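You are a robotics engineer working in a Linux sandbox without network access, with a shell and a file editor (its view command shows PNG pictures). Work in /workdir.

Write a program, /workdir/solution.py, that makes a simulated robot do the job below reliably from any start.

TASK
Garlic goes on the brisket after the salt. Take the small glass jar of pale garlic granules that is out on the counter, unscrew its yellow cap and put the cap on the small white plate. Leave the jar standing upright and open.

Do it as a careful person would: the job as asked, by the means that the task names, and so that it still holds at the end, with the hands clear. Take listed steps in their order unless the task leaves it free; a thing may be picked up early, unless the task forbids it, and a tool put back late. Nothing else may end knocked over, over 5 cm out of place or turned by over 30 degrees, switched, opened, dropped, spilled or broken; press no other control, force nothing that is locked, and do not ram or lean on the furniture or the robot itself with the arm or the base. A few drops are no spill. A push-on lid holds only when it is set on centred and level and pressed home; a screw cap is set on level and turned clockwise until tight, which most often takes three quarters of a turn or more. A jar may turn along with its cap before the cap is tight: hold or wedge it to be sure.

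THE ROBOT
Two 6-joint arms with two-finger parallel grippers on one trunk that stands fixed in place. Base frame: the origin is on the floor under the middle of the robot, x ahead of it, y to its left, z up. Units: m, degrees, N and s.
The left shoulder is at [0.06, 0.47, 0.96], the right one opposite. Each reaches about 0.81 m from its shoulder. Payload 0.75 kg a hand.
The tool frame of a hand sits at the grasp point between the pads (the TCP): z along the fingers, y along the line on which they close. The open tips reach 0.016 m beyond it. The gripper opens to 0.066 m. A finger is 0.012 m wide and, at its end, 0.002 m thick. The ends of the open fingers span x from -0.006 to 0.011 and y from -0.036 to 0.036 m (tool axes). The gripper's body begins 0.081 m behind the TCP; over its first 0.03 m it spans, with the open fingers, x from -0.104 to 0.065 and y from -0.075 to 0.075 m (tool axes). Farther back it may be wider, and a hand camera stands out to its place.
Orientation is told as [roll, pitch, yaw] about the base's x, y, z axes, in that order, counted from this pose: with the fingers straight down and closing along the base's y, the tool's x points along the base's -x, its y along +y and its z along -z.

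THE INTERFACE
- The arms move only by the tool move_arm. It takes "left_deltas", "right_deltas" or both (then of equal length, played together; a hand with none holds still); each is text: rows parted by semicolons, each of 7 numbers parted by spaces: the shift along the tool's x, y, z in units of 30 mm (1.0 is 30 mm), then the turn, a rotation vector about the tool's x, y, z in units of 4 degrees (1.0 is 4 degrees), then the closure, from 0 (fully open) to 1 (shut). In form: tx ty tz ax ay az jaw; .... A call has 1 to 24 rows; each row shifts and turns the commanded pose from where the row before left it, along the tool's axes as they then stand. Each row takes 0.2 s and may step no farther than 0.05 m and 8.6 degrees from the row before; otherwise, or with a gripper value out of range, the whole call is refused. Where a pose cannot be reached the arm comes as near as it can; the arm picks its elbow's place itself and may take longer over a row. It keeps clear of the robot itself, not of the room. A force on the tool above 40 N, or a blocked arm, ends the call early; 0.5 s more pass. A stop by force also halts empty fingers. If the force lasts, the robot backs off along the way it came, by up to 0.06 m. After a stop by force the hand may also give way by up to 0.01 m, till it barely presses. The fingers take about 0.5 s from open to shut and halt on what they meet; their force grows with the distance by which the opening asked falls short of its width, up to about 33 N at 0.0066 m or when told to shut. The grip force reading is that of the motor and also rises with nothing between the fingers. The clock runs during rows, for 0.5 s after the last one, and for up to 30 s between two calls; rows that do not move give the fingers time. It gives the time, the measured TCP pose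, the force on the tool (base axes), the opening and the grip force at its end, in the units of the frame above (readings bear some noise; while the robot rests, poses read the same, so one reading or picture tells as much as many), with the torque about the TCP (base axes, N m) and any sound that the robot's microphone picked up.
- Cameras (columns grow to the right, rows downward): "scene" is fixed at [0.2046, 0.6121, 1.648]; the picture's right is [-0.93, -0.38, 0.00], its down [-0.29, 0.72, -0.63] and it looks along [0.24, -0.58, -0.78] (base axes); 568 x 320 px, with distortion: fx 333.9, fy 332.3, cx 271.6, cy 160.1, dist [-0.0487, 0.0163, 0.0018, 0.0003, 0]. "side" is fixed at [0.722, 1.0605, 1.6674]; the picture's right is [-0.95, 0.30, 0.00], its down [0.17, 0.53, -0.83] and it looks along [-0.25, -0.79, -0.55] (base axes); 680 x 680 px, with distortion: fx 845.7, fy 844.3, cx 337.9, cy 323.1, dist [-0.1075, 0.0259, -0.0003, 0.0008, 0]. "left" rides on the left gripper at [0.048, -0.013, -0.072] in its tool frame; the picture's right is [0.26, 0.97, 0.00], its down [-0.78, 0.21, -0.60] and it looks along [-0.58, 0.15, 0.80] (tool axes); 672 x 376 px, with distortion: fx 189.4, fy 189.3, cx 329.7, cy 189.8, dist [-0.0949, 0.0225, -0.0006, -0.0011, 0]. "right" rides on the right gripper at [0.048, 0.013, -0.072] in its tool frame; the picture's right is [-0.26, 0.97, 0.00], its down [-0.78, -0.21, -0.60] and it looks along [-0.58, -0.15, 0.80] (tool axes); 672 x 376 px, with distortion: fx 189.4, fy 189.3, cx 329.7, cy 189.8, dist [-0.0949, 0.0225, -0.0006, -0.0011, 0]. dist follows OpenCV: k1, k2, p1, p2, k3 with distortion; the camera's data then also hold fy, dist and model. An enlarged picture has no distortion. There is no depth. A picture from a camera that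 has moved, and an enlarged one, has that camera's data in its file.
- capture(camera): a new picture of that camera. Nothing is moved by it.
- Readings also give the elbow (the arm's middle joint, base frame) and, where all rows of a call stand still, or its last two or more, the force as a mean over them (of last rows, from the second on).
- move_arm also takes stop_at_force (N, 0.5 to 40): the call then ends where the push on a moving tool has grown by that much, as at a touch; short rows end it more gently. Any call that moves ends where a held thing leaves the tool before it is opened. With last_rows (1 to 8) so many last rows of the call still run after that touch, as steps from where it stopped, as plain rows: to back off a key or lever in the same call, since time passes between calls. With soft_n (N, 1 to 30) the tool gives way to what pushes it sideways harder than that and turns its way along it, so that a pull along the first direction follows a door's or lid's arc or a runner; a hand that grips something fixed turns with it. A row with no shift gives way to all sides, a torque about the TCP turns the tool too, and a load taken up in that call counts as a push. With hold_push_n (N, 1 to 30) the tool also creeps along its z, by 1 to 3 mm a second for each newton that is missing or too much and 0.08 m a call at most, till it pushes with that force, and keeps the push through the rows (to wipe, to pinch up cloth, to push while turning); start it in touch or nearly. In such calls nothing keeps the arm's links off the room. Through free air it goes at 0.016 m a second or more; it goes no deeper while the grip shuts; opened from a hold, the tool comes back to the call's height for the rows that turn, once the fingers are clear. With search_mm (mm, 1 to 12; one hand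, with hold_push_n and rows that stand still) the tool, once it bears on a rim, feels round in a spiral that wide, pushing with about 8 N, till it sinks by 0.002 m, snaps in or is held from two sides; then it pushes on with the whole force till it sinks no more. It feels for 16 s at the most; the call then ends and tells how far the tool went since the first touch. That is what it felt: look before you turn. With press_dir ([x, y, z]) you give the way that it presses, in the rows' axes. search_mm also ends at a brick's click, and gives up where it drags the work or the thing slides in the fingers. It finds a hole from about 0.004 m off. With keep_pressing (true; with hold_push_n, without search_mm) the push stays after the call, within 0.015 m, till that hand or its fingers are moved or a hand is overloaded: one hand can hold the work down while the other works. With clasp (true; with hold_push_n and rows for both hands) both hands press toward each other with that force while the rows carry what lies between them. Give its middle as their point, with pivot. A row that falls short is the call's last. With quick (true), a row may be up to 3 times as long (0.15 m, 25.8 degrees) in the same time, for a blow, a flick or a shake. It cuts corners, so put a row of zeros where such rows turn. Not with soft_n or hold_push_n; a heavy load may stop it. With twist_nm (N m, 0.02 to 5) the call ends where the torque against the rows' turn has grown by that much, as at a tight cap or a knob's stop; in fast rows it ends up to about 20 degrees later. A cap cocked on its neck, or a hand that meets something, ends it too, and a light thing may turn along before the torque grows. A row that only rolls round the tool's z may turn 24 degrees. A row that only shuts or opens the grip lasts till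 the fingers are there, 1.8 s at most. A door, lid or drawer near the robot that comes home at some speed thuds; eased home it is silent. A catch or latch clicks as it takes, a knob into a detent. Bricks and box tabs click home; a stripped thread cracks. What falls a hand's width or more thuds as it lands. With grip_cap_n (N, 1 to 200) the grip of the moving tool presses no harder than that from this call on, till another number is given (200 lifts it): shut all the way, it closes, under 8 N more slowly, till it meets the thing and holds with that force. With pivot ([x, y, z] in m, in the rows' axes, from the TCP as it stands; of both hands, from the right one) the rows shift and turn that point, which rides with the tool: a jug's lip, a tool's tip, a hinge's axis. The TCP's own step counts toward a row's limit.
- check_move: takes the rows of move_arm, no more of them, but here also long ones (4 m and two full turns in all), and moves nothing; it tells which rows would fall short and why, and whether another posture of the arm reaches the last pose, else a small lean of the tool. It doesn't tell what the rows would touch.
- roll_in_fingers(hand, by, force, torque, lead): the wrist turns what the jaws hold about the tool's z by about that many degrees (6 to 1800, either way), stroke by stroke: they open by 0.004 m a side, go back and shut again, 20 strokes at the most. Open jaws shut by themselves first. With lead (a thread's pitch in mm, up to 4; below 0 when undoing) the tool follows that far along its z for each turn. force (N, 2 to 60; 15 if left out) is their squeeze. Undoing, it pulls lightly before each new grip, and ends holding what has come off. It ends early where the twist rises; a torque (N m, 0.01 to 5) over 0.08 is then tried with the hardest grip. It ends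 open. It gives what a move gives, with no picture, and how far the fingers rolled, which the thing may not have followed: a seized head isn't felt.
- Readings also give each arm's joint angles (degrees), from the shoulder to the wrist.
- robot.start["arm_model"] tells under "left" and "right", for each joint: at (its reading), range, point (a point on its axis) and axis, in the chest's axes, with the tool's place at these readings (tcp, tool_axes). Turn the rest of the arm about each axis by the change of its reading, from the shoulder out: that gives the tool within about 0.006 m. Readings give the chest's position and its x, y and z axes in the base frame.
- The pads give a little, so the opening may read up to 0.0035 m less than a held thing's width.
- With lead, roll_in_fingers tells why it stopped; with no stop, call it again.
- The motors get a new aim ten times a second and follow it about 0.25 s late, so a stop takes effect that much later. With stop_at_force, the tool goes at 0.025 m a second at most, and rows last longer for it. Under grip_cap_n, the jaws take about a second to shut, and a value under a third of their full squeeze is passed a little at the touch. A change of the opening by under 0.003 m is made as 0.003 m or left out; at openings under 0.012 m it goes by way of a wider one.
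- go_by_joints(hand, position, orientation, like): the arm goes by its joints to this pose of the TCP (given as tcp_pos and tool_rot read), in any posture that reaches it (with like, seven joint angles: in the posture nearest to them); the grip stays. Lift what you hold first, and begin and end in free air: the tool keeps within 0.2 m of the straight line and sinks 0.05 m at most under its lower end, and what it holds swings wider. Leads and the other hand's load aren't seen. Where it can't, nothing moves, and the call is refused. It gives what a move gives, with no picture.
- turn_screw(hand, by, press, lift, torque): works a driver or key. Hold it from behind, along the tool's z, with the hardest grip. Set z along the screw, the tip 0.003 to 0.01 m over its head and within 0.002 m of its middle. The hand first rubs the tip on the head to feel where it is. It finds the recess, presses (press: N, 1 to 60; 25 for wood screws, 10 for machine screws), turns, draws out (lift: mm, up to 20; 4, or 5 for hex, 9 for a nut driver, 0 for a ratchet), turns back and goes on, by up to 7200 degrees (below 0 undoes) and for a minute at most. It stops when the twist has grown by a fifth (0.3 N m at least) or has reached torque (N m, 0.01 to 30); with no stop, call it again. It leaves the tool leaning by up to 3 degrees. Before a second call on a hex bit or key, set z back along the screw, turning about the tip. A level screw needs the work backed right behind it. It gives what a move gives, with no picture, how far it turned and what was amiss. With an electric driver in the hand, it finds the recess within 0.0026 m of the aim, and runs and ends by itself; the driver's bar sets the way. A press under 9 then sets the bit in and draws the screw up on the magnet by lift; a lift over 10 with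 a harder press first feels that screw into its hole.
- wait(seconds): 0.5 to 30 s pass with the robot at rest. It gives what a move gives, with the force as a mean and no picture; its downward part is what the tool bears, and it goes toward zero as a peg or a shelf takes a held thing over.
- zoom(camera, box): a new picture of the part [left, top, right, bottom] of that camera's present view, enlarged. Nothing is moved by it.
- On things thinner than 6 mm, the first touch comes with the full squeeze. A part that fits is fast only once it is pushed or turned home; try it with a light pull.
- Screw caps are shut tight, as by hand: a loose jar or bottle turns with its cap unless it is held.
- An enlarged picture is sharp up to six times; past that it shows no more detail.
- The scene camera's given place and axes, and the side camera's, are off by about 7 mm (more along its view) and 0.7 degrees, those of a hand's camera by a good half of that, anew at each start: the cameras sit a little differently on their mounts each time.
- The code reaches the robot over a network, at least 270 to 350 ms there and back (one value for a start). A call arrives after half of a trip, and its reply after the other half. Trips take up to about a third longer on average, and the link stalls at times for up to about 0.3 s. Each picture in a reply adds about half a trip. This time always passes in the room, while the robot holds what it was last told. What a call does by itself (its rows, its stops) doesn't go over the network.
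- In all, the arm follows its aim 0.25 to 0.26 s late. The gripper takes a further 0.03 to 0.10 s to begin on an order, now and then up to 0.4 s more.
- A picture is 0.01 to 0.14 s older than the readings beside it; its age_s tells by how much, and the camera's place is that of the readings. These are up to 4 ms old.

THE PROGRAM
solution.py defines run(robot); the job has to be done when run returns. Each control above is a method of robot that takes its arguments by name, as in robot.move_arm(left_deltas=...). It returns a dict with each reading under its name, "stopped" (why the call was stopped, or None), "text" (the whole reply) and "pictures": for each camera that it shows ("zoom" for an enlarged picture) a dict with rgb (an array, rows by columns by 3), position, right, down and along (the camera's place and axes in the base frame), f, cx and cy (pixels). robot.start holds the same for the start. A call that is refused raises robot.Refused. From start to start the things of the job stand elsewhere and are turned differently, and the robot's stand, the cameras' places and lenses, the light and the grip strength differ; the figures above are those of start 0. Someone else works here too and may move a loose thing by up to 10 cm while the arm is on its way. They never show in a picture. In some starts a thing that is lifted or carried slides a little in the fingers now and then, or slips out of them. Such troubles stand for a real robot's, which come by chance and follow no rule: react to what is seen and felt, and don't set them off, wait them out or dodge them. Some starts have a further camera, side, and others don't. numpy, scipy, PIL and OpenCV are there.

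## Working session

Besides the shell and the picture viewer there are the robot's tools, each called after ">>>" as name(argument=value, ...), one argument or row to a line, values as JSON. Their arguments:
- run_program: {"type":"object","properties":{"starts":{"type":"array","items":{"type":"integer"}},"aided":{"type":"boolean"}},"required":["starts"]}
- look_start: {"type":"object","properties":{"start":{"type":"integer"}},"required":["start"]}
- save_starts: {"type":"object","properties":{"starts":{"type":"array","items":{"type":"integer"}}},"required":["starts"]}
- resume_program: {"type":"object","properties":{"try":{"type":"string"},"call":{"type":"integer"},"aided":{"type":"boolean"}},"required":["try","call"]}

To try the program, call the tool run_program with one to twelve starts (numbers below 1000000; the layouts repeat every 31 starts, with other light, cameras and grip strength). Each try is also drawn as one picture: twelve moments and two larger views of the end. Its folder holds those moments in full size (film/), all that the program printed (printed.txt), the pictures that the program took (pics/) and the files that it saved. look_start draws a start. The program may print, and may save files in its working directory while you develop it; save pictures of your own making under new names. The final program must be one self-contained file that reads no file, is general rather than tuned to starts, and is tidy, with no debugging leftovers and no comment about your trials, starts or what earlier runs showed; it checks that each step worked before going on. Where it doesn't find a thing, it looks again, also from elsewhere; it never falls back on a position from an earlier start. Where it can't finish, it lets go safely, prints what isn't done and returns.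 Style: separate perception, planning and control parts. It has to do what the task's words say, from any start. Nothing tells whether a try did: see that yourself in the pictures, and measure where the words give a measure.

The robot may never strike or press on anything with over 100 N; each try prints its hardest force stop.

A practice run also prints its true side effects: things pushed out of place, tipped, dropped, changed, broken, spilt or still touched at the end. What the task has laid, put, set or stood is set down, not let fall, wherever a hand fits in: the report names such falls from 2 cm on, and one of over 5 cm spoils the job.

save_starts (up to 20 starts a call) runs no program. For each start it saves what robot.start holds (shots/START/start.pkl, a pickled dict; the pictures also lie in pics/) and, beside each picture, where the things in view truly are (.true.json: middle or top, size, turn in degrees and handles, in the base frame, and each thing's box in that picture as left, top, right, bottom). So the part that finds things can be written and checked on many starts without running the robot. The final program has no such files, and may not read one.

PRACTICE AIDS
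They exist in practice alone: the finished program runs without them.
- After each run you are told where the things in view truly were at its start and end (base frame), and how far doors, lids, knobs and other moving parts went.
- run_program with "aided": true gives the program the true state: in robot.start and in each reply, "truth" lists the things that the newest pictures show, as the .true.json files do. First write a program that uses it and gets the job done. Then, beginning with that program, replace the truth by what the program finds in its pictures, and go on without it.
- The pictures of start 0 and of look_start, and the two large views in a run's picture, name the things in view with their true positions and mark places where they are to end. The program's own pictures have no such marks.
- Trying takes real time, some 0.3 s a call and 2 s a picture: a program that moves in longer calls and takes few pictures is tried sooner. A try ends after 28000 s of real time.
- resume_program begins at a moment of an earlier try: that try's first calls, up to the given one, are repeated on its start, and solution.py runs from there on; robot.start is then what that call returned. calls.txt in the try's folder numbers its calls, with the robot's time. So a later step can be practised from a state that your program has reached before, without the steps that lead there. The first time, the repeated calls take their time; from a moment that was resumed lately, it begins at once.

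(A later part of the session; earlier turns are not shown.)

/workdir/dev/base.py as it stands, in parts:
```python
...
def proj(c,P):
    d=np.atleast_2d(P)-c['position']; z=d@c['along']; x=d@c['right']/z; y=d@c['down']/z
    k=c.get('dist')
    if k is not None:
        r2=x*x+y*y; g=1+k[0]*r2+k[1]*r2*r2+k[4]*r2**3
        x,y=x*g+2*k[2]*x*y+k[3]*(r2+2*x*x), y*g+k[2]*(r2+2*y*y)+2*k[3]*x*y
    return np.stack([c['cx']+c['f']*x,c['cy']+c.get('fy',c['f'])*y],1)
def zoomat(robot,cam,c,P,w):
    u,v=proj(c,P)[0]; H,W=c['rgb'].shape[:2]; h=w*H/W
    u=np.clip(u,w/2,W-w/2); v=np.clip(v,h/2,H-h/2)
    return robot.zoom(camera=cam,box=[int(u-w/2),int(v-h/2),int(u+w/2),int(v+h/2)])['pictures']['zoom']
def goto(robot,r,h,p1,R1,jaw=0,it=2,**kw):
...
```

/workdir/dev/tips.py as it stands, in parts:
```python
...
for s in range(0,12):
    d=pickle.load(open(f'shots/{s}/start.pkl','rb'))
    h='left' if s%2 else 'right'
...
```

View /workdir/pics/t.png

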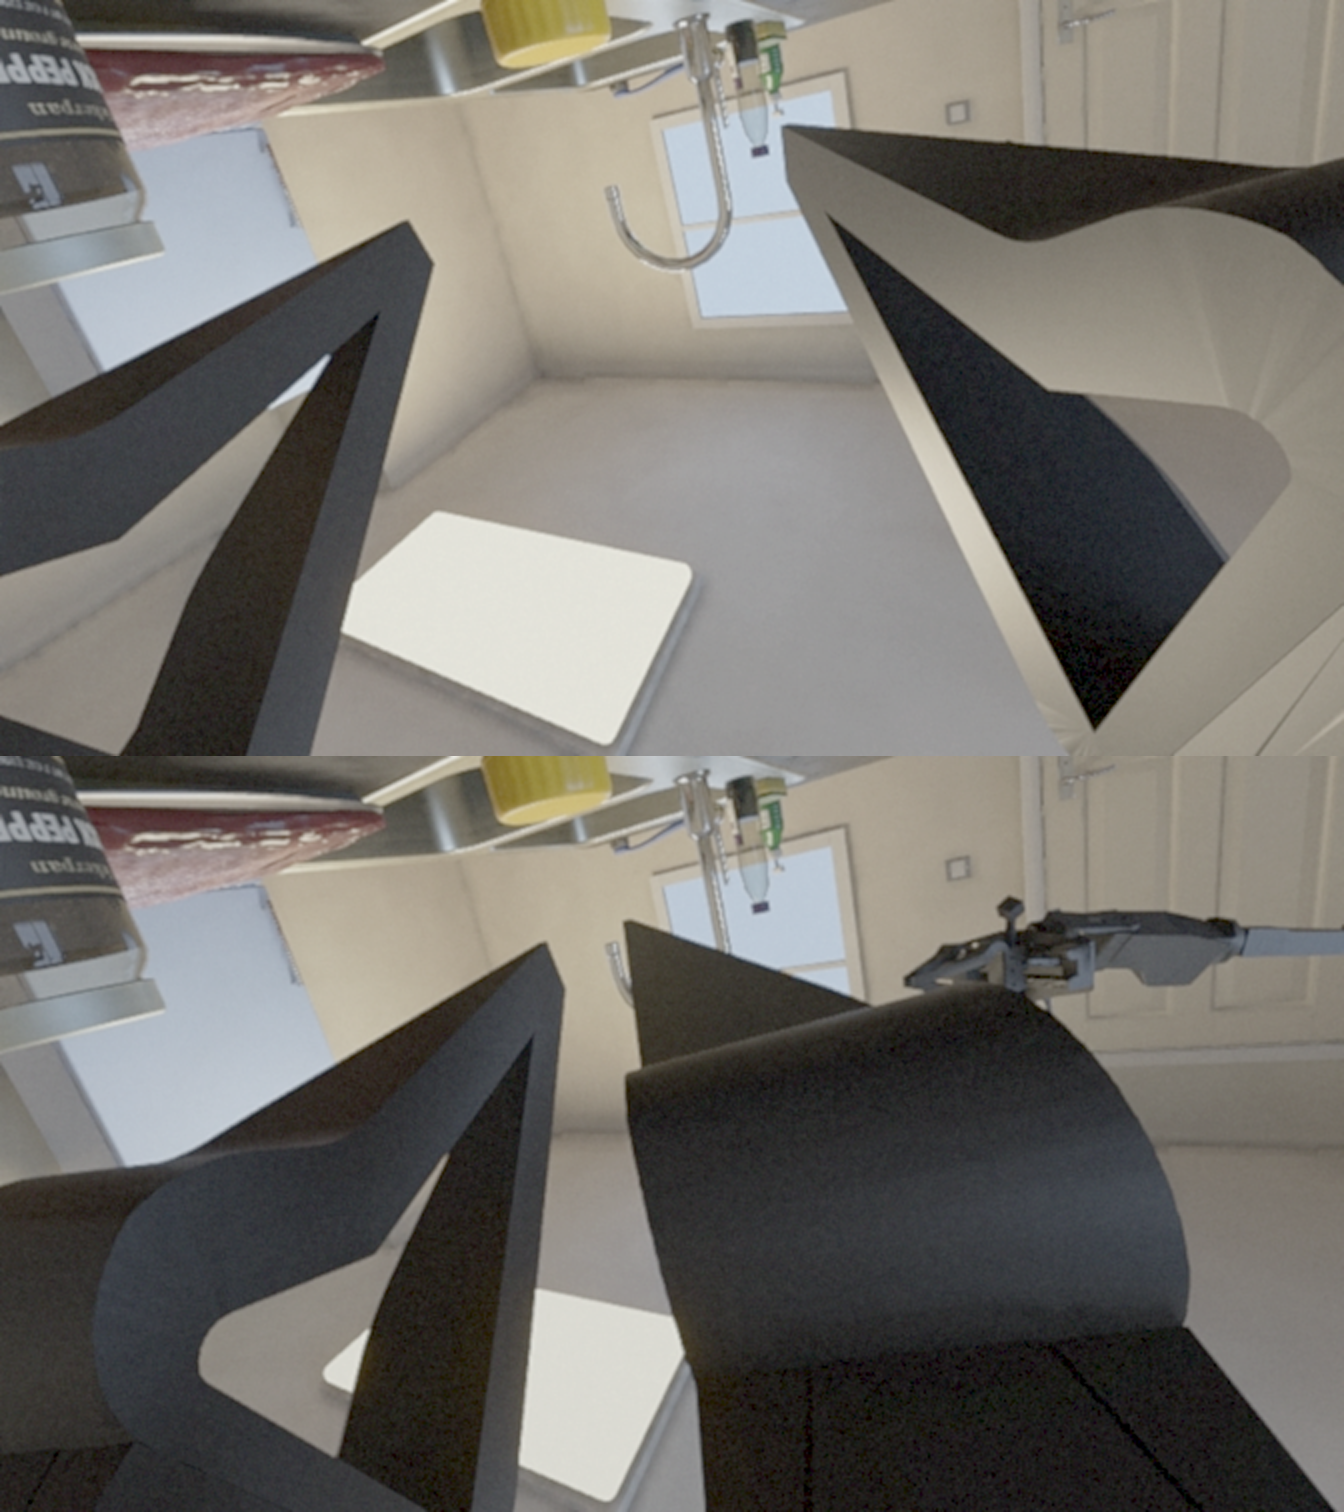

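```bash
cd /workdir; cat > dev/fm.py <<'E'
import sys,glob; sys.path.insert(0,'/workdir/dev')
from base import *
from scipy.optimize import least_squares
from scipy.ndimage import map_coordinates
def intool(c,p,R):
    d=dict(c); d['position']=R.T@(c['position']-p)
    for k in('right','down','along'): d[k]=R.T@c[k]
    return d
pics=[]
for f in sorted(glob.glob('runs/005_*/geo.pkl')):
    o=pickle.load(open(f,'rb'))
    for h in('left','right'):
        (p,R),gap,c=o[h,0.0]; pics.append((f,h,gap,intool(c,p,R)))
ref=[x for x in pics if 'start3/' in x[0] and x[1]=='right'][0]
obs={'A':((410,222),(783,127)),'B':((434,263),(789,183)),'C':((378,315),(826,212)),'D':((120,539),(1045,390)),'E':((125,753),(1094,730)),'K':((85,436),(1010,239))}
def P3(m,s,gap): return np.array([m[0],s*(gap/2+m[1]),m[2]])
def res(v):
    out=[]
    for i,(k,(a,b)) in enumerate(obs.items()):
        m=v[3+3*i:6+3*i]
        for s,uv in((-1,a),(1,b)):
            out+=list(proj(ref[3],P3(m,s,ref[2])-v[:3])[0]-(np.array(uv)+.5)/2+.5)
    out+=[v[0]*1e3,v[2]*1e3]
    return out
r=least_squares(res,np.r_[0,0,0,[0,0,0]*6]); print(np.round(r.x.reshape(-1,3)*1e3,1),np.round(r.fun,1))
M=r.x[3:].reshape(-1,3).copy()
A,B,C,D,E,K=M
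G=B+(E-C)*1.15   # far end of the outer edge
H=np.array([K[0],K[1]+0.012,K[2]])
A2=A+[0,0.002,0]
M=np.array([A,B,C,D,E,K,G,H,A2]); edges=[(0,1),(1,6),(2,3),(2,4),(0,5),(8,7)]
def samples(M,gap):
    P=[];T=[]
    for s in(-1,1):
        for i,j in edges:
            a,b=P3(M[i],s,gap),P3(M[j],s,gap)
            n=5 if (i,j)==(0,1) else 12
            for t in np.linspace(.12,.8,n): P.append(a+(b-a)*t); T.append((b-a)/np.linalg.norm(b-a))
    return np.array(P),np.array(T)
def grads(c,sg):
    g=cv2.GaussianBlur(np.log(c['rgb'].astype('f4').mean(2)+12),(0,0),sg)
    return cv2.Sobel(g,-1,1,0)/8,cv2.Sobel(g,-1,0,1)/8
def normals(c,P,T):
    uv=proj(c,P); t=proj(c,P+T*1e-3)-uv; t/=np.linalg.norm(t,axis=1)[:,None]
    return uv,np.stack([-t[:,1],t[:,0]],1)
def score(c,P,T,gx,gy,off):
    uv,n=normals(c,P,T)
    U=proj(c,(P[None]-off[:,None]).reshape(-1,3)).reshape(len(off),-1,2).astype('f4')
    v=np.abs(cv2.remap(gx,U[...,0],U[...,1],1)*n[:,0]+cv2.remap(gy,U[...,0],U[...,1],1)*n[:,1])
    return np.sqrt(v).mean(1)
def search(c,gap,M):
    P,T=samples(M,gap); best=np.zeros(3)
    for sg,rng,st in((2.5,.010,.001),(1,.0015,.00025)):
        a=np.arange(-rng,rng+1e-9,st); off=best+np.stack(np.meshgrid(a,a,a),-1).reshape(-1,3)
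        sc=score(c,P,T,*grads(c,sg),off); best=off[sc.argmax()]
    return best,sc.max()
offs=np.array([search(c,gap,M)[0] for f,h,gap,c in pics]); print(np.round(offs*1e3,1))
for it,w in enumerate([10,6,4,3,2]):
    meas=[]
    for (f,h,gap,c),o in zip(pics,offs):
        P,T=samples(M,gap); uv,n=normals(c,P-o,T); gx,gy=grads(c,1)
        s=np.arange(-w,w+.01,.1); U=(uv[:,None]+n[:,None]*s[None,:,None]).astype('f4')
        v=np.abs(cv2.remap(gx,U[...,0],U[...,1],2)*n[:,:1]+cv2.remap(gy,U[...,0],U[...,1],2)*n[:,1:])
        meas.append((uv+n*s[v.argmax(1)][:,None],n,v.max(1)>0.015))
    M0=M.copy()
    def res(v):
        Mm=v[:27].reshape(-1,3)/1e3; O=v[27:].reshape(-1,3)/1e3; out=[]
        for (f,h,gap,c),o,(q,n,ok) in zip(pics,O,meas):
            out.append((((proj(c,samples(Mm,gap)[0]-o)-q)*n).sum(1))[ok])
        out.append((Mm-M0).ravel()*100); out.append(O.mean(0)*1e4)
        return np.concatenate(out)
    r=least_squares(res,np.r_[M.ravel(),offs.ravel()]*1e3,loss='soft_l1',f_scale=.5,max_nfev=15)
    M=r.x[:27].reshape(-1,3)/1e3; offs=r.x[27:].reshape(-1,3)/1e3; print(np.median(abs(r.fun)),np.percentile(abs(r.fun),90))
print(np.round(M*1e3,2)); print(np.round(offs*1e3,1)); print(offs.std(0))
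np.save('dev/M.npy',M)
E
time python3 dev/fm.py
```

```text
[[ -0.   37.3  -0. ]
 [-52.2  58.3 162. ]
 [-78.2  58.  160.7]
 [-66.6  61.4 108.2]
 [-45.1  72.6  -2.1]
 [-74.6  62.1 -42.3]
 [-19.4  69.9  10.8]] [ -0.2  -0.6   0.1   0.6   0.1   0.6  -0.1  -0.6  -0.2  -1.    0.2   0.9
   0.1   0.5  -0.1  -0.4   1.2  15.4  -0.9 -11.6  -0.5  -2.5   0.4   1.9
  -0.   -0. ]
[[  4.   -9.   -3.8]
 [-10.    3.5 -10.5]
 [  6.7  -4.5  -2.5]
 [ -7.8  -3.8  -2.5]
 [ 11.5 -10.  -10.5]
 [ -1.    7.   -8.5]
 [  5.5 -11.2  11. ]
 [  6.2   2.   -5.5]
 [-10.8  -9.5   3.7]
 [ -9.8  -2.   11.5]
 [  0.2 -10.8  11.2]
 [-10.8   9.2  -2. ]
 [  5.7 -11.5  -2.5]
 [ 10.    0.2 -11.5]
 [  4.2  -7.   -2.5]
 [  8.    6.5   2. ]]
2.4458146903782585 9.671409014078533
1.049104936702669 6.114897437462771
0.777158371245374 3.7805602123508257
0.6648604541308445 2.8164259736547055
0.5436565975205109 2.0213402536844884
[[ -26.37   32.39   89.37]
 [ -73.25   57.36  139.73]
 [ -71.72   69.26  107.53]
 [-105.27   41.86  339.64]
 [-101.62   78.2    28.1 ]
 [   7.83   75.37  -53.87]
 [-127.21   73.43   -3.91]
 [  -0.49   72.96  -25.43]
 [ -32.52   12.08  125.25]]
[[  6.3 -12.8 -10.3]
 [-11.8   3.    6.2]
 [  8.9 -10.2  -8.2]
 [-10.1  -2.4  13.1]
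 [ 10.9  -8.4 -25.2]
 [ -3.8   5.4  -4.3]
 [  0.6 -13.1  12.4]
 [  4.5   2.1  -4. ]
 [-10.5  -8.8  11.5]
 [-13.3   0.   31.8]
 [  3.3  -9.1  -7.1]
 [-13.2  15.9  23.8]
 [  6.1 -14.3  -6.3]
 [ 12.3   1.9 -25.2]
 [  1.2  -7.7  -6.5]
 [  8.8   2.5  -1.7]]
[0.00885656 0.00810354 0.01519353]
real	1m38.891s
user	1m45.787s
sys	0m1.:00s
```

```bash
cd /workdir; python3 - <<'E'
s=open('dev/fm.py').read()
s=s.replace("            out+=list(proj(ref[3],P3(m,s,ref[2])-v[:3])[0]-(np.array(uv)+.5)/2+.5)\n    out+=[v[0]*1e3,v[2]*1e3]",
"            out+=list((proj(ref[3],P3(m,s,ref[2])-v[:3])[0]-(np.array(uv)+.5)/2+.5)*(0 if (k,s)==('E',-1) else 1))\n        out.append((m[1]-0.06*(0.016-m[2]))*1e3)\n    out+=[v[0]*1e3,(v[5]-0.016)*1e4,v[4]*1e4]")
s=s.replace("offs=np.array([search(c,gap,M)[0] for f,h,gap,c in pics]); print(np.round(offs*1e3,1))","import os\nif os.environ.get('Q'): sys.exit()\noffs=np.array([search(c,gap,M)[0] for f,h,gap,c in pics]); print(np.round(offs*1e3,1).tolist())")
s=s.replace("max_nfev=15","max_nfev=6").replace("print(np.round(offs*1e3,1)); print(offs.std(0))","print(np.round(offs*1e3,1).tolist()); print(offs.std(0))")
open('dev/fm.py','w').write(s)
E
time python3 dev/fm.py
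```

```text
[[  0.    4.5   4. ]
 [ 11.9  -0.   16. ]
 [  2.8  -0.3  15.1]
 [  7.    0.9  -3.8]
 [ 14.8   4.8 -43.4]
 [ -6.8   4.3 -56.4]
 [ 24.    3.8 -38.8]] [ 0.1 -0.7  0.7  0.5 -0.   0.2  0.6  0.  -0.6 -0.4 -0.2 -1.   0.3  0.8
 -0.3 -0.1  0.6 -0.3 -0.3  1.2  0.   0.   0.   0.   0.  -0.6 -2.5  0.3
  2.   0.6  0.  -0.  -0.1]
[[7.0, -1.3, -4.3], [0.2, -0.8, -4.0], [7.7, -0.3, -0.8], [2.0, -2.8, -0.8], [6.5, 3.2, -4.8], [1.0, -2.8, 1.0], [0.2, -0.0, 2.0], [9.5, -0.3, -7.3], [2.0, -2.8, -3.3], [1.2, -2.0, 6.5], [5.5, 0.2, -2.8], [0.5, 4.5, 1.0], [7.2, -1.5, -3.5], [10.7, -1.5, -10.0], [1.2, 3.0, -6.3], [-4.3, 1.5, 6.2]]
0.7484491916786504 3.744811152549086
0.45869196855476785 2.515134542702105
0.3309423616154472 1.9457262541479055
0.27520068740957215 1.5254136983602555
0.28485513021214676 1.103826261516027
[[ 12.74  -1.82  10.81]
 [  2.03  -1.71  11.98]
 [  5.18   0.25  -5.2 ]
 [ 13.18   3.76 -43.86]
 [-12.5    5.04 -54.63]
 [ 21.18   4.34 -43.03]
 [-17.2    3.32 -44.2 ]
 [ 21.25  21.6  -37.82]
 [ 10.44  -0.7   14.9 ]]
[[3.8, -0.9, -2.0], [-3.0, -1.0, -1.1], [4.3, -0.1, 1.8], [-1.0, -2.9, 1.1], [3.1, 3.5, -2.0], [-2.2, -2.9, 3.5], [-2.6, 0.4, 3.2], [6.4, -0.7, -5.4], [-1.1, -2.3, -0.8], [-2.0, -2.3, 9.2], [2.3, 0.5, -0.5], [-2.5, 4.1, 3.6], [3.8, -1.1, -0.6], [7.3, -1.7, -7.4], [-1.9, 3.3, -4.0], [-7.1, 1.0, 8.4]]
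[0.00387738 0.0021561  0.00434012]
real	0m33.566s
user	0m35.714s
sys	0m2.385s
```

```bash
cd /workdir; cat > dev/fm2.py <<'E'
import sys,glob; sys.path.insert(0,'/workdir/dev')
from base import *
from scipy.optimize import least_squares
def intool(c,p,R):
    d=dict(c); d['position']=R.T@(c['position']-p)
    for k in('right','down','along'): d[k]=R.T@c[k]
    return d
pics=[]
for f in sorted(glob.glob('runs/005_*/geo.pkl')):
    o=pickle.load(open(f,'rb'))
    for h in('left','right'):
        pics.append((f,h,[(o[h,j][1],intool(o[h,j][2],*o[h,j][0])) for j in(0.0,0.8)]))
# params (mm): y0,k, Ax,Az,Bx,Bz,Cx,Cz,Dx(z=-42),Ex(z=-50),Kx(z=-35),Gx(z=-45), H y (z=-30), tip thickness
m0=np.array([0,.07,11,15.5,0.5,15.5,4.5,-3,12,-12,19,-19,19,1.0])
def model(m):
    y0,k,Ax,Az,Bx,Bz,Cx,Cz,Dx,Ex,Kx,Gx,Hy,th=m
    f=lambda x,z:[x,y0+k*(16-z),z]
    Hx=Ax+(Kx-Ax)*(Az+30)/(Az+35)
    return np.array([f(Ax,Az),f(Bx,Bz),f(Cx,Cz),f(Dx,-42),f(Ex,-50),f(Kx,-35),f(Gx,-45),[Hx,Hy,-30],[Ax,y0+th,Az]])/1e3
edges=[(0,1),(1,6),(2,3),(2,4),(0,5),(8,7)]
def samples(M,gap,sides):
    P=[];T=[]
    for s in sides:
        Q=M*[1,s,1]+[0,s*gap/2,0]
        for i,j in edges:
            a,b=Q[i],Q[j]; n=5 if (i,j)==(0,1) else 12
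            t=np.linspace(.15,.85,n)[:,None]; P.append(a+(b-a)*t); T.append((b-a)/np.linalg.norm(b-a)+0*t)
    return np.vstack(P),np.vstack(T)
def grads(c,sg):
    g=cv2.GaussianBlur(np.log(c['rgb'].astype('f4').mean(2)+12),(0,0),sg)
    return cv2.Sobel(g,-1,1,0)/8,cv2.Sobel(g,-1,0,1)/8
def normals(c,P,T):
    uv=proj(c,P); t=proj(c,P+T*1e-3)-uv; t/=np.linalg.norm(t,axis=1)[:,None]
    return uv,np.stack([-t[:,1],t[:,0]],1)
def score(c,P,T,gx,gy,off):
    uv,n=normals(c,P,T)
    U=proj(c,(P[None]-off[:,None]).reshape(-1,3)).reshape(len(off),-1,2).astype('f4')
    v=np.abs(cv2.remap(gx,U[...,0],U[...,1],1)*n[:,0]+cv2.remap(gy,U[...,0],U[...,1],1)*n[:,1])
    return np.sqrt(v).mean(1)
def search(c,gap,M):
    P,T=samples(M,gap,(-1,1)); best=np.zeros(3); Bm=np.stack([c['right'],c['down'],c['along']])
    for sg,rng,st in((2.5,.008,.001),(1,.0015,.00025)):
        a=np.arange(-rng,rng+1e-9,st); off=best+(np.stack(np.meshgrid(a,a,a),-1).reshape(-1,3)*[1,1,2])@Bm
        sc=score(c,P,T,*grads(c,sg),off); best=off[sc.argmax()]
    return best,sc.max()
def moved(c,o):
    d=dict(c); d['position']=c['position']+o[:3]/1e3; Q=Rot.from_rotvec(np.radians(o[3:])).as_matrix()
    for k in('right','down','along'): d[k]=Q@c[k]
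    return d
m=m0.copy()
for rep in range(2):
  offs=np.array([np.r_[search(v[0][1],v[0][0],model(m))[0]*1e3,0,0,0] for f,h,v in pics])
  for it,w in enumerate([6,4,3,2]):
    meas=[]
    for (f,h,vs),o in zip(pics,offs):
      mm=[]
      for j,(gap,c) in enumerate(vs):
        sides=(-1,1) if j==0 else ((-1,) if h=='right' else (1,))
        P,T=samples(model(m),gap,sides); uv,n=normals(moved(c,o),P,T); gx,gy=grads(c,1)
        s=np.arange(-w,w+.01,.1); U=(uv[:,None]+n[:,None]*s[None,:,None]).astype('f4')
        v=np.abs(cv2.remap(gx,U[...,0],U[...,1],2)*n[:,:1]+cv2.remap(gy,U[...,0],U[...,1],2)*n[:,1:])
        mm.append((gap,c,sides,uv+n*s[v.argmax(1)][:,None],n,v.max(1)>0.015))
      meas.append(mm)
    def res(v):
        Mm=model(v[:14]); O=v[14:].reshape(-1,6); out=[]
        for o,mm in zip(O,meas):
            for gap,c,sides,q,n,ok in mm:
                out.append((((proj(moved(c,o),samples(Mm,gap,sides)[0])-q)*n).sum(1))[ok])
        out.append(O[:,:3].mean(0)*10); out.append(O[:,3:].ravel()*3)
        return np.concatenate(out)
    r=least_squares(res,np.r_[m,offs.ravel()],loss='soft_l1',f_scale=.5,max_nfev=8,x_scale='jac')
    m=r.x[:14]; offs=r.x[14:].reshape(-1,6); print(np.median(abs(r.fun)),np.percentile(abs(r.fun),90))
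print(np.round(m,2).tolist()); print(np.round(offs,1)); print(offs.std(0))
ims=[]
for i in (0,1,13,15):
    gap,c=pics[i][2][0]; im=(255*(c['rgb'][:,:,::-1]/255.)**0.5).astype('uint8').copy()
    for u,v in proj(moved(c,offs[i]),samples(model(m),gap,(-1,1))[0]): cv2.circle(im,(int(u+.5),int(v+.5)),1,(0,0,255),-1)
    ims.append(im)
cv2.imwrite('pics/t.png',np.vstack([np.hstack(ims[:2]),np.hstack(ims[2:])]))
E
time python3 dev/fm2.py
```

```text
0.3918390615219257 1.8280730170218986
0.30425906392793506 1.4992846909261544
0.2900696830858956 1.407831789617226
0.2621017983012276 1.0773435890981533
0.3014361848177105 1.7509075363631115
0.30559714968118346 1.543909928282355
0.2926298621430799 1.4047634108123217
0.2627506177632246 1.0634506966267865
[0.0, 0.1, 9.54, 15.7, -1.09, 15.93, 2.61, -2.34, 10.47, -14.58, 18.56, -22.89, 22.73, -0.37]
[[ 3.5 -2.1 -2.5 -0.1 -0.2 -0.3]
 [-3.8 -0.5 -1.8 -0.1  0.2  0. ]
 [ 3.8 -0.4  0.9  0.3  0.4  0.1]
 [-1.4 -2.9  1.  -0.  -0.  -0.3]
 [ 2.8  2.8 -2.6  0.1 -0.  -0.1]
 [-3.1 -2.3  3.2  0.1  0.2  0.1]
 [-3.  -0.3  3.1 -0.2 -0.3  0. ]
 [ 6.2 -0.6 -6.3 -0.2  0.1 -0.3]
 [-1.7 -2.9 -1.4  0.   0.1  0.2]
 [-2.8 -1.4  9.2 -0.2  0.   0.3]
 [ 2.  -0.5 -0.5 -0.1 -0.2 -0.2]
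 [-3.4  5.4  3.5  0.1  0.1  0.2]
 [ 3.7 -1.4 -1.3  0.5 -0.   0.1]
 [ 7.2 -0.1 -7.9  0.6 -0.2  0.3]
 [-2.4  3.4 -4.9  0.3  0.1  0.3]
 [-7.6  0.8  8.4 -0.3 -0.1 -0.5]]
[4.05759864 2.23782548 4.58151821 0.24355823 0.17141973 0.24115988]
real	1m3.695s
user	1m10.444s
sys	0m2.433s
```

View /workdir/pics/t.png

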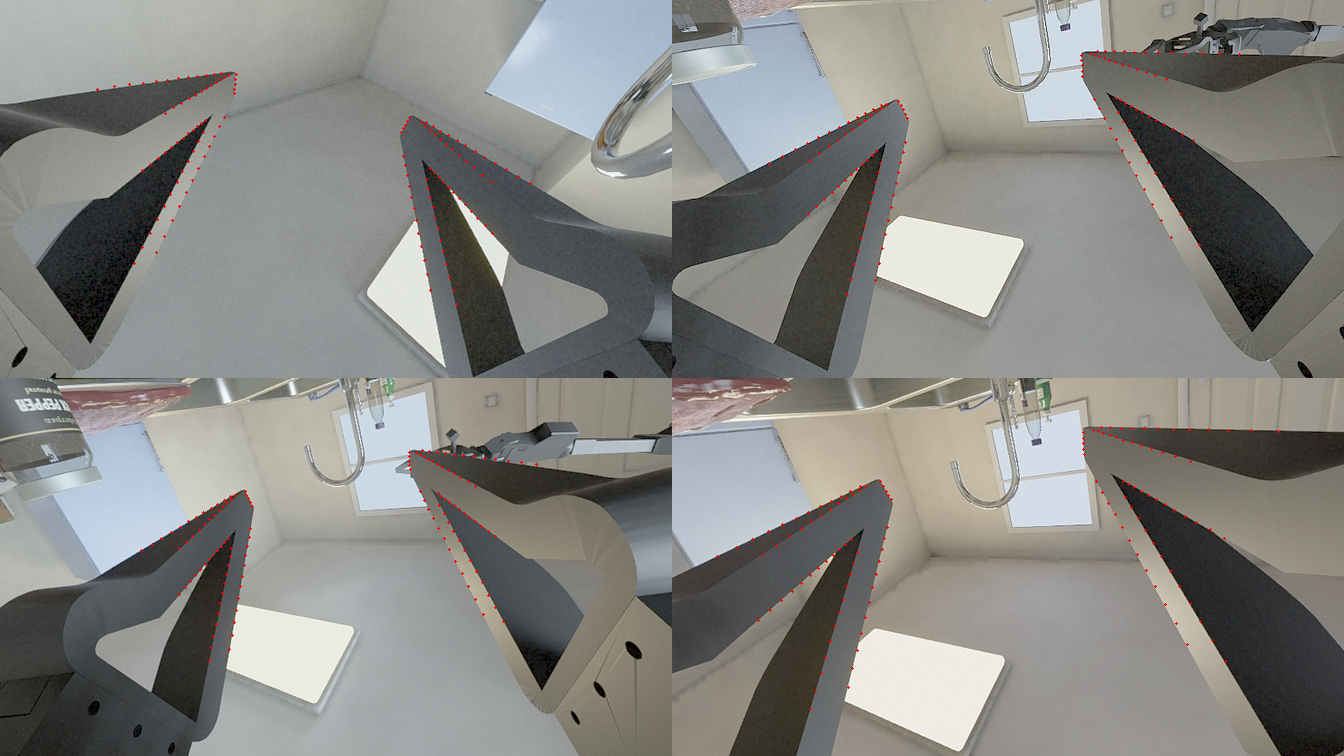

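```bash
cd /workdir; cat > dev/v.py <<'E'
import sys,glob; sys.path.insert(0,'/workdir/dev')
from base import *
ims=[]
for f in sorted(glob.glob('runs/005_*/geo.pkl')):
    o=pickle.load(open(f,'rb')); c=o['jar'][1]
    ims.append(cv2.resize(c['rgb'][:,200:440,::-1],None,fx=1.6,fy=1.6,interpolation=cv2.INTER_CUBIC))
cv2.imwrite('pics/t.png',np.vstack([np.hstack(ims[:4]),np.hstack(ims[4:])]))
E
python3 dev/v.py
```

```text
(no output)
```

View /workdir/pics/t.png

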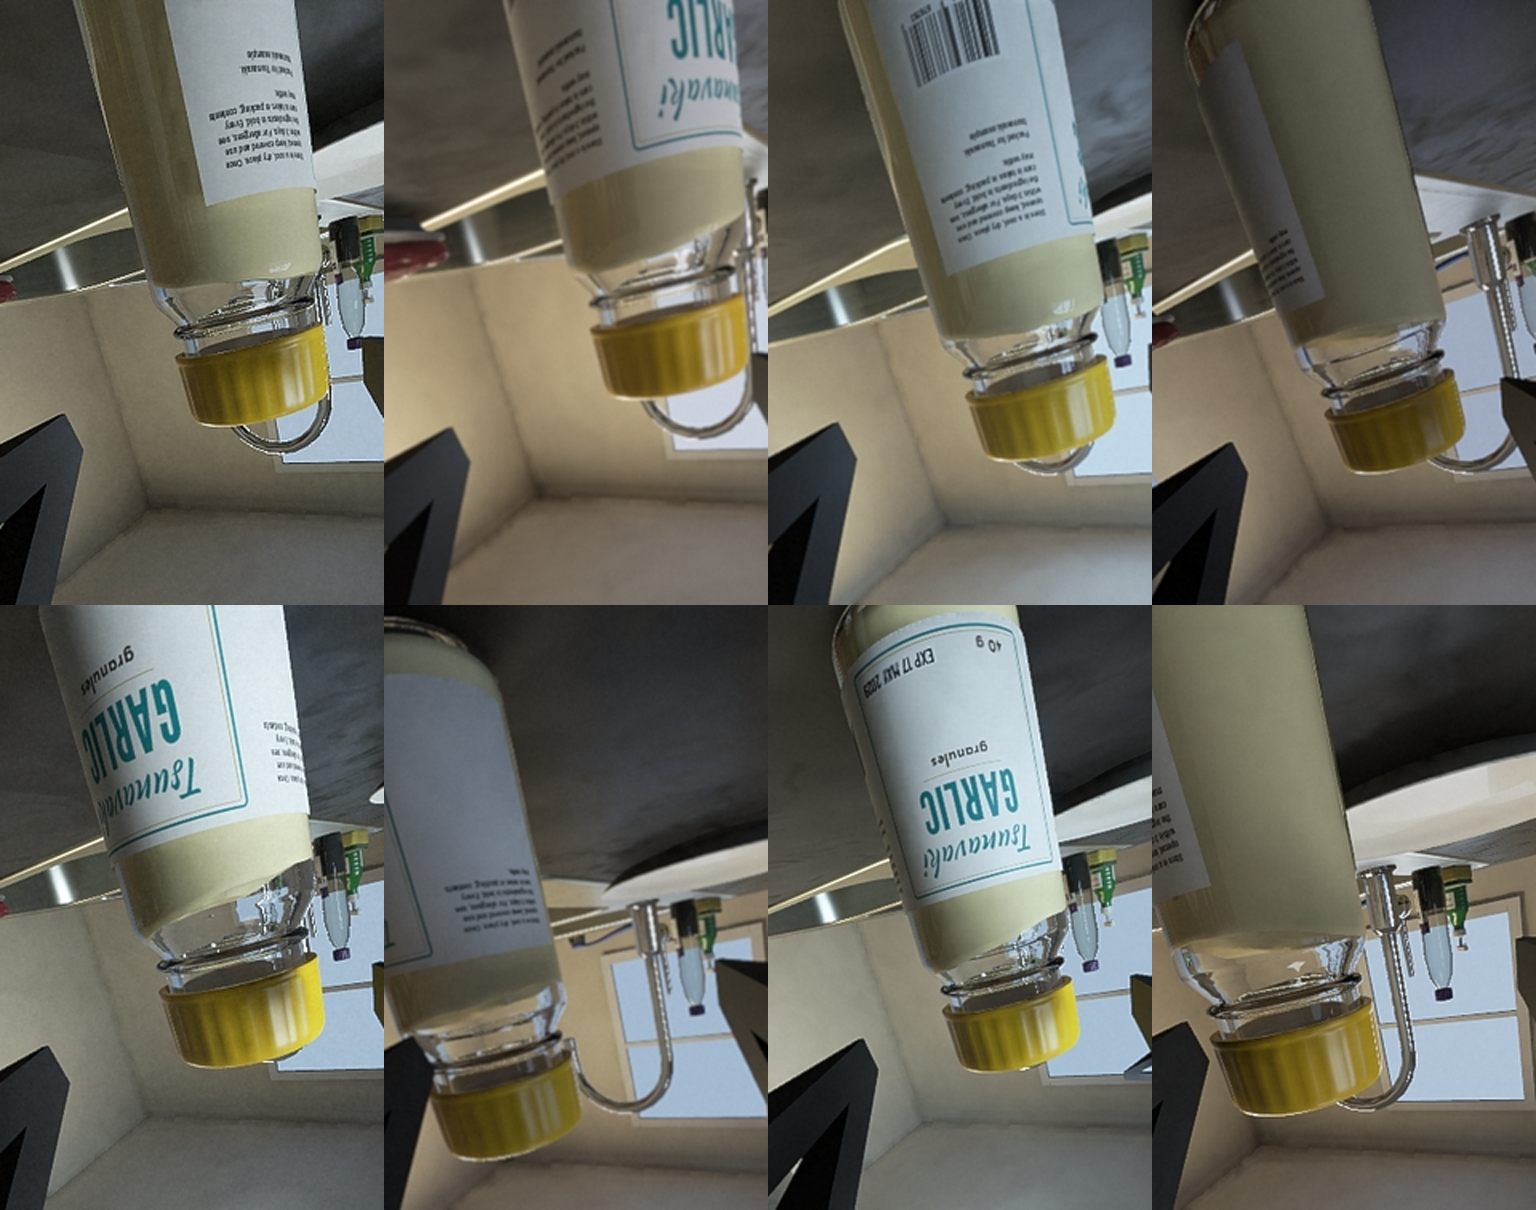

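```bash
cd /workdir; cat > dev/stat.py <<'E'
import sys,glob; sys.path.insert(0,'/workdir/dev')
from base import *
rows_=[]
tiles=[]
for s in range(40):
    d=pickle.load(open(f'shots/{s}/start.pkl','rb'))
    for cam in('scene','side'):
        c=d['pictures'][cam]; T={t['name']:t for t in json.load(open(f'shots/{s}/pics/000_{cam}.true.json'))['things']}
        if 'box' in T.get('lid',{}):
            l,t,r,b=T['lid']['box']; p=c['rgb'][max(0,(3*t+b)//4):(t+3*b)//4+1,max(0,(3*l+r)//4):(l+3*r)//4+1].reshape(-1,3).astype(float)
            if len(p):
                m=np.median(p,0); rows_.append([s,cam=='side',*m,(m[0]-m[2])/m[0],(m[1]-m[2])/(m[0]-m[2]+1e-9)])
        X,Y=np.meshgrid(np.arange(0.15,0.7,.003),np.arange(0.45,-0.35,-.003))
        uv=proj(c,np.stack([X,Y,0*X+.91],-1).reshape(-1,3)).reshape(*X.shape,2).astype('f4')
        im=cv2.remap((255*(c['rgb'][:,:,::-1]/255.)**.6).astype('uint8'),uv[...,0],uv[...,1],1)
        for x in(.3,): cv2.line(im,(int((x-.15)/.003),0),(int((x-.15)/.003),15),(0,255,0))
        cv2.putText(im,str(s),(0,30),0,.5,(0,255,0))
        if s<18: tiles.append(im)
a=np.array(rows_); np.set_printoptions(suppress=True,precision=2)
print(len(a)); print(np.percentile(a[:,2:],[0,3,10,50,90,100],axis=0)); print(a[a[:,5]<.6])
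cv2.imwrite('pics/t.png',np.vstack([np.hstack(tiles[i*9:i*9+9]) for i in range(4)]))
E
mv dev/stat.py dev/st.py; python3 dev/st.py
```

```text
80
[[148.   119.    27.     0.53   0.69]
 [154.33 124.62  30.74   0.59   0.72]
 [170.6  139.    32.     0.65   0.76]
 [194.   163.    42.     0.78   0.79]
 [210.   178.1   66.4    0.82   0.85]
 [239.   213.    89.     0.85   0.94]]
[[ 10.     0.   204.   176.    86.     0.58   0.76]
 [ 27.     1.   160.   138.    70.     0.56   0.76]
 [ 36.     0.   189.   174.    89.     0.53   0.85]]
```

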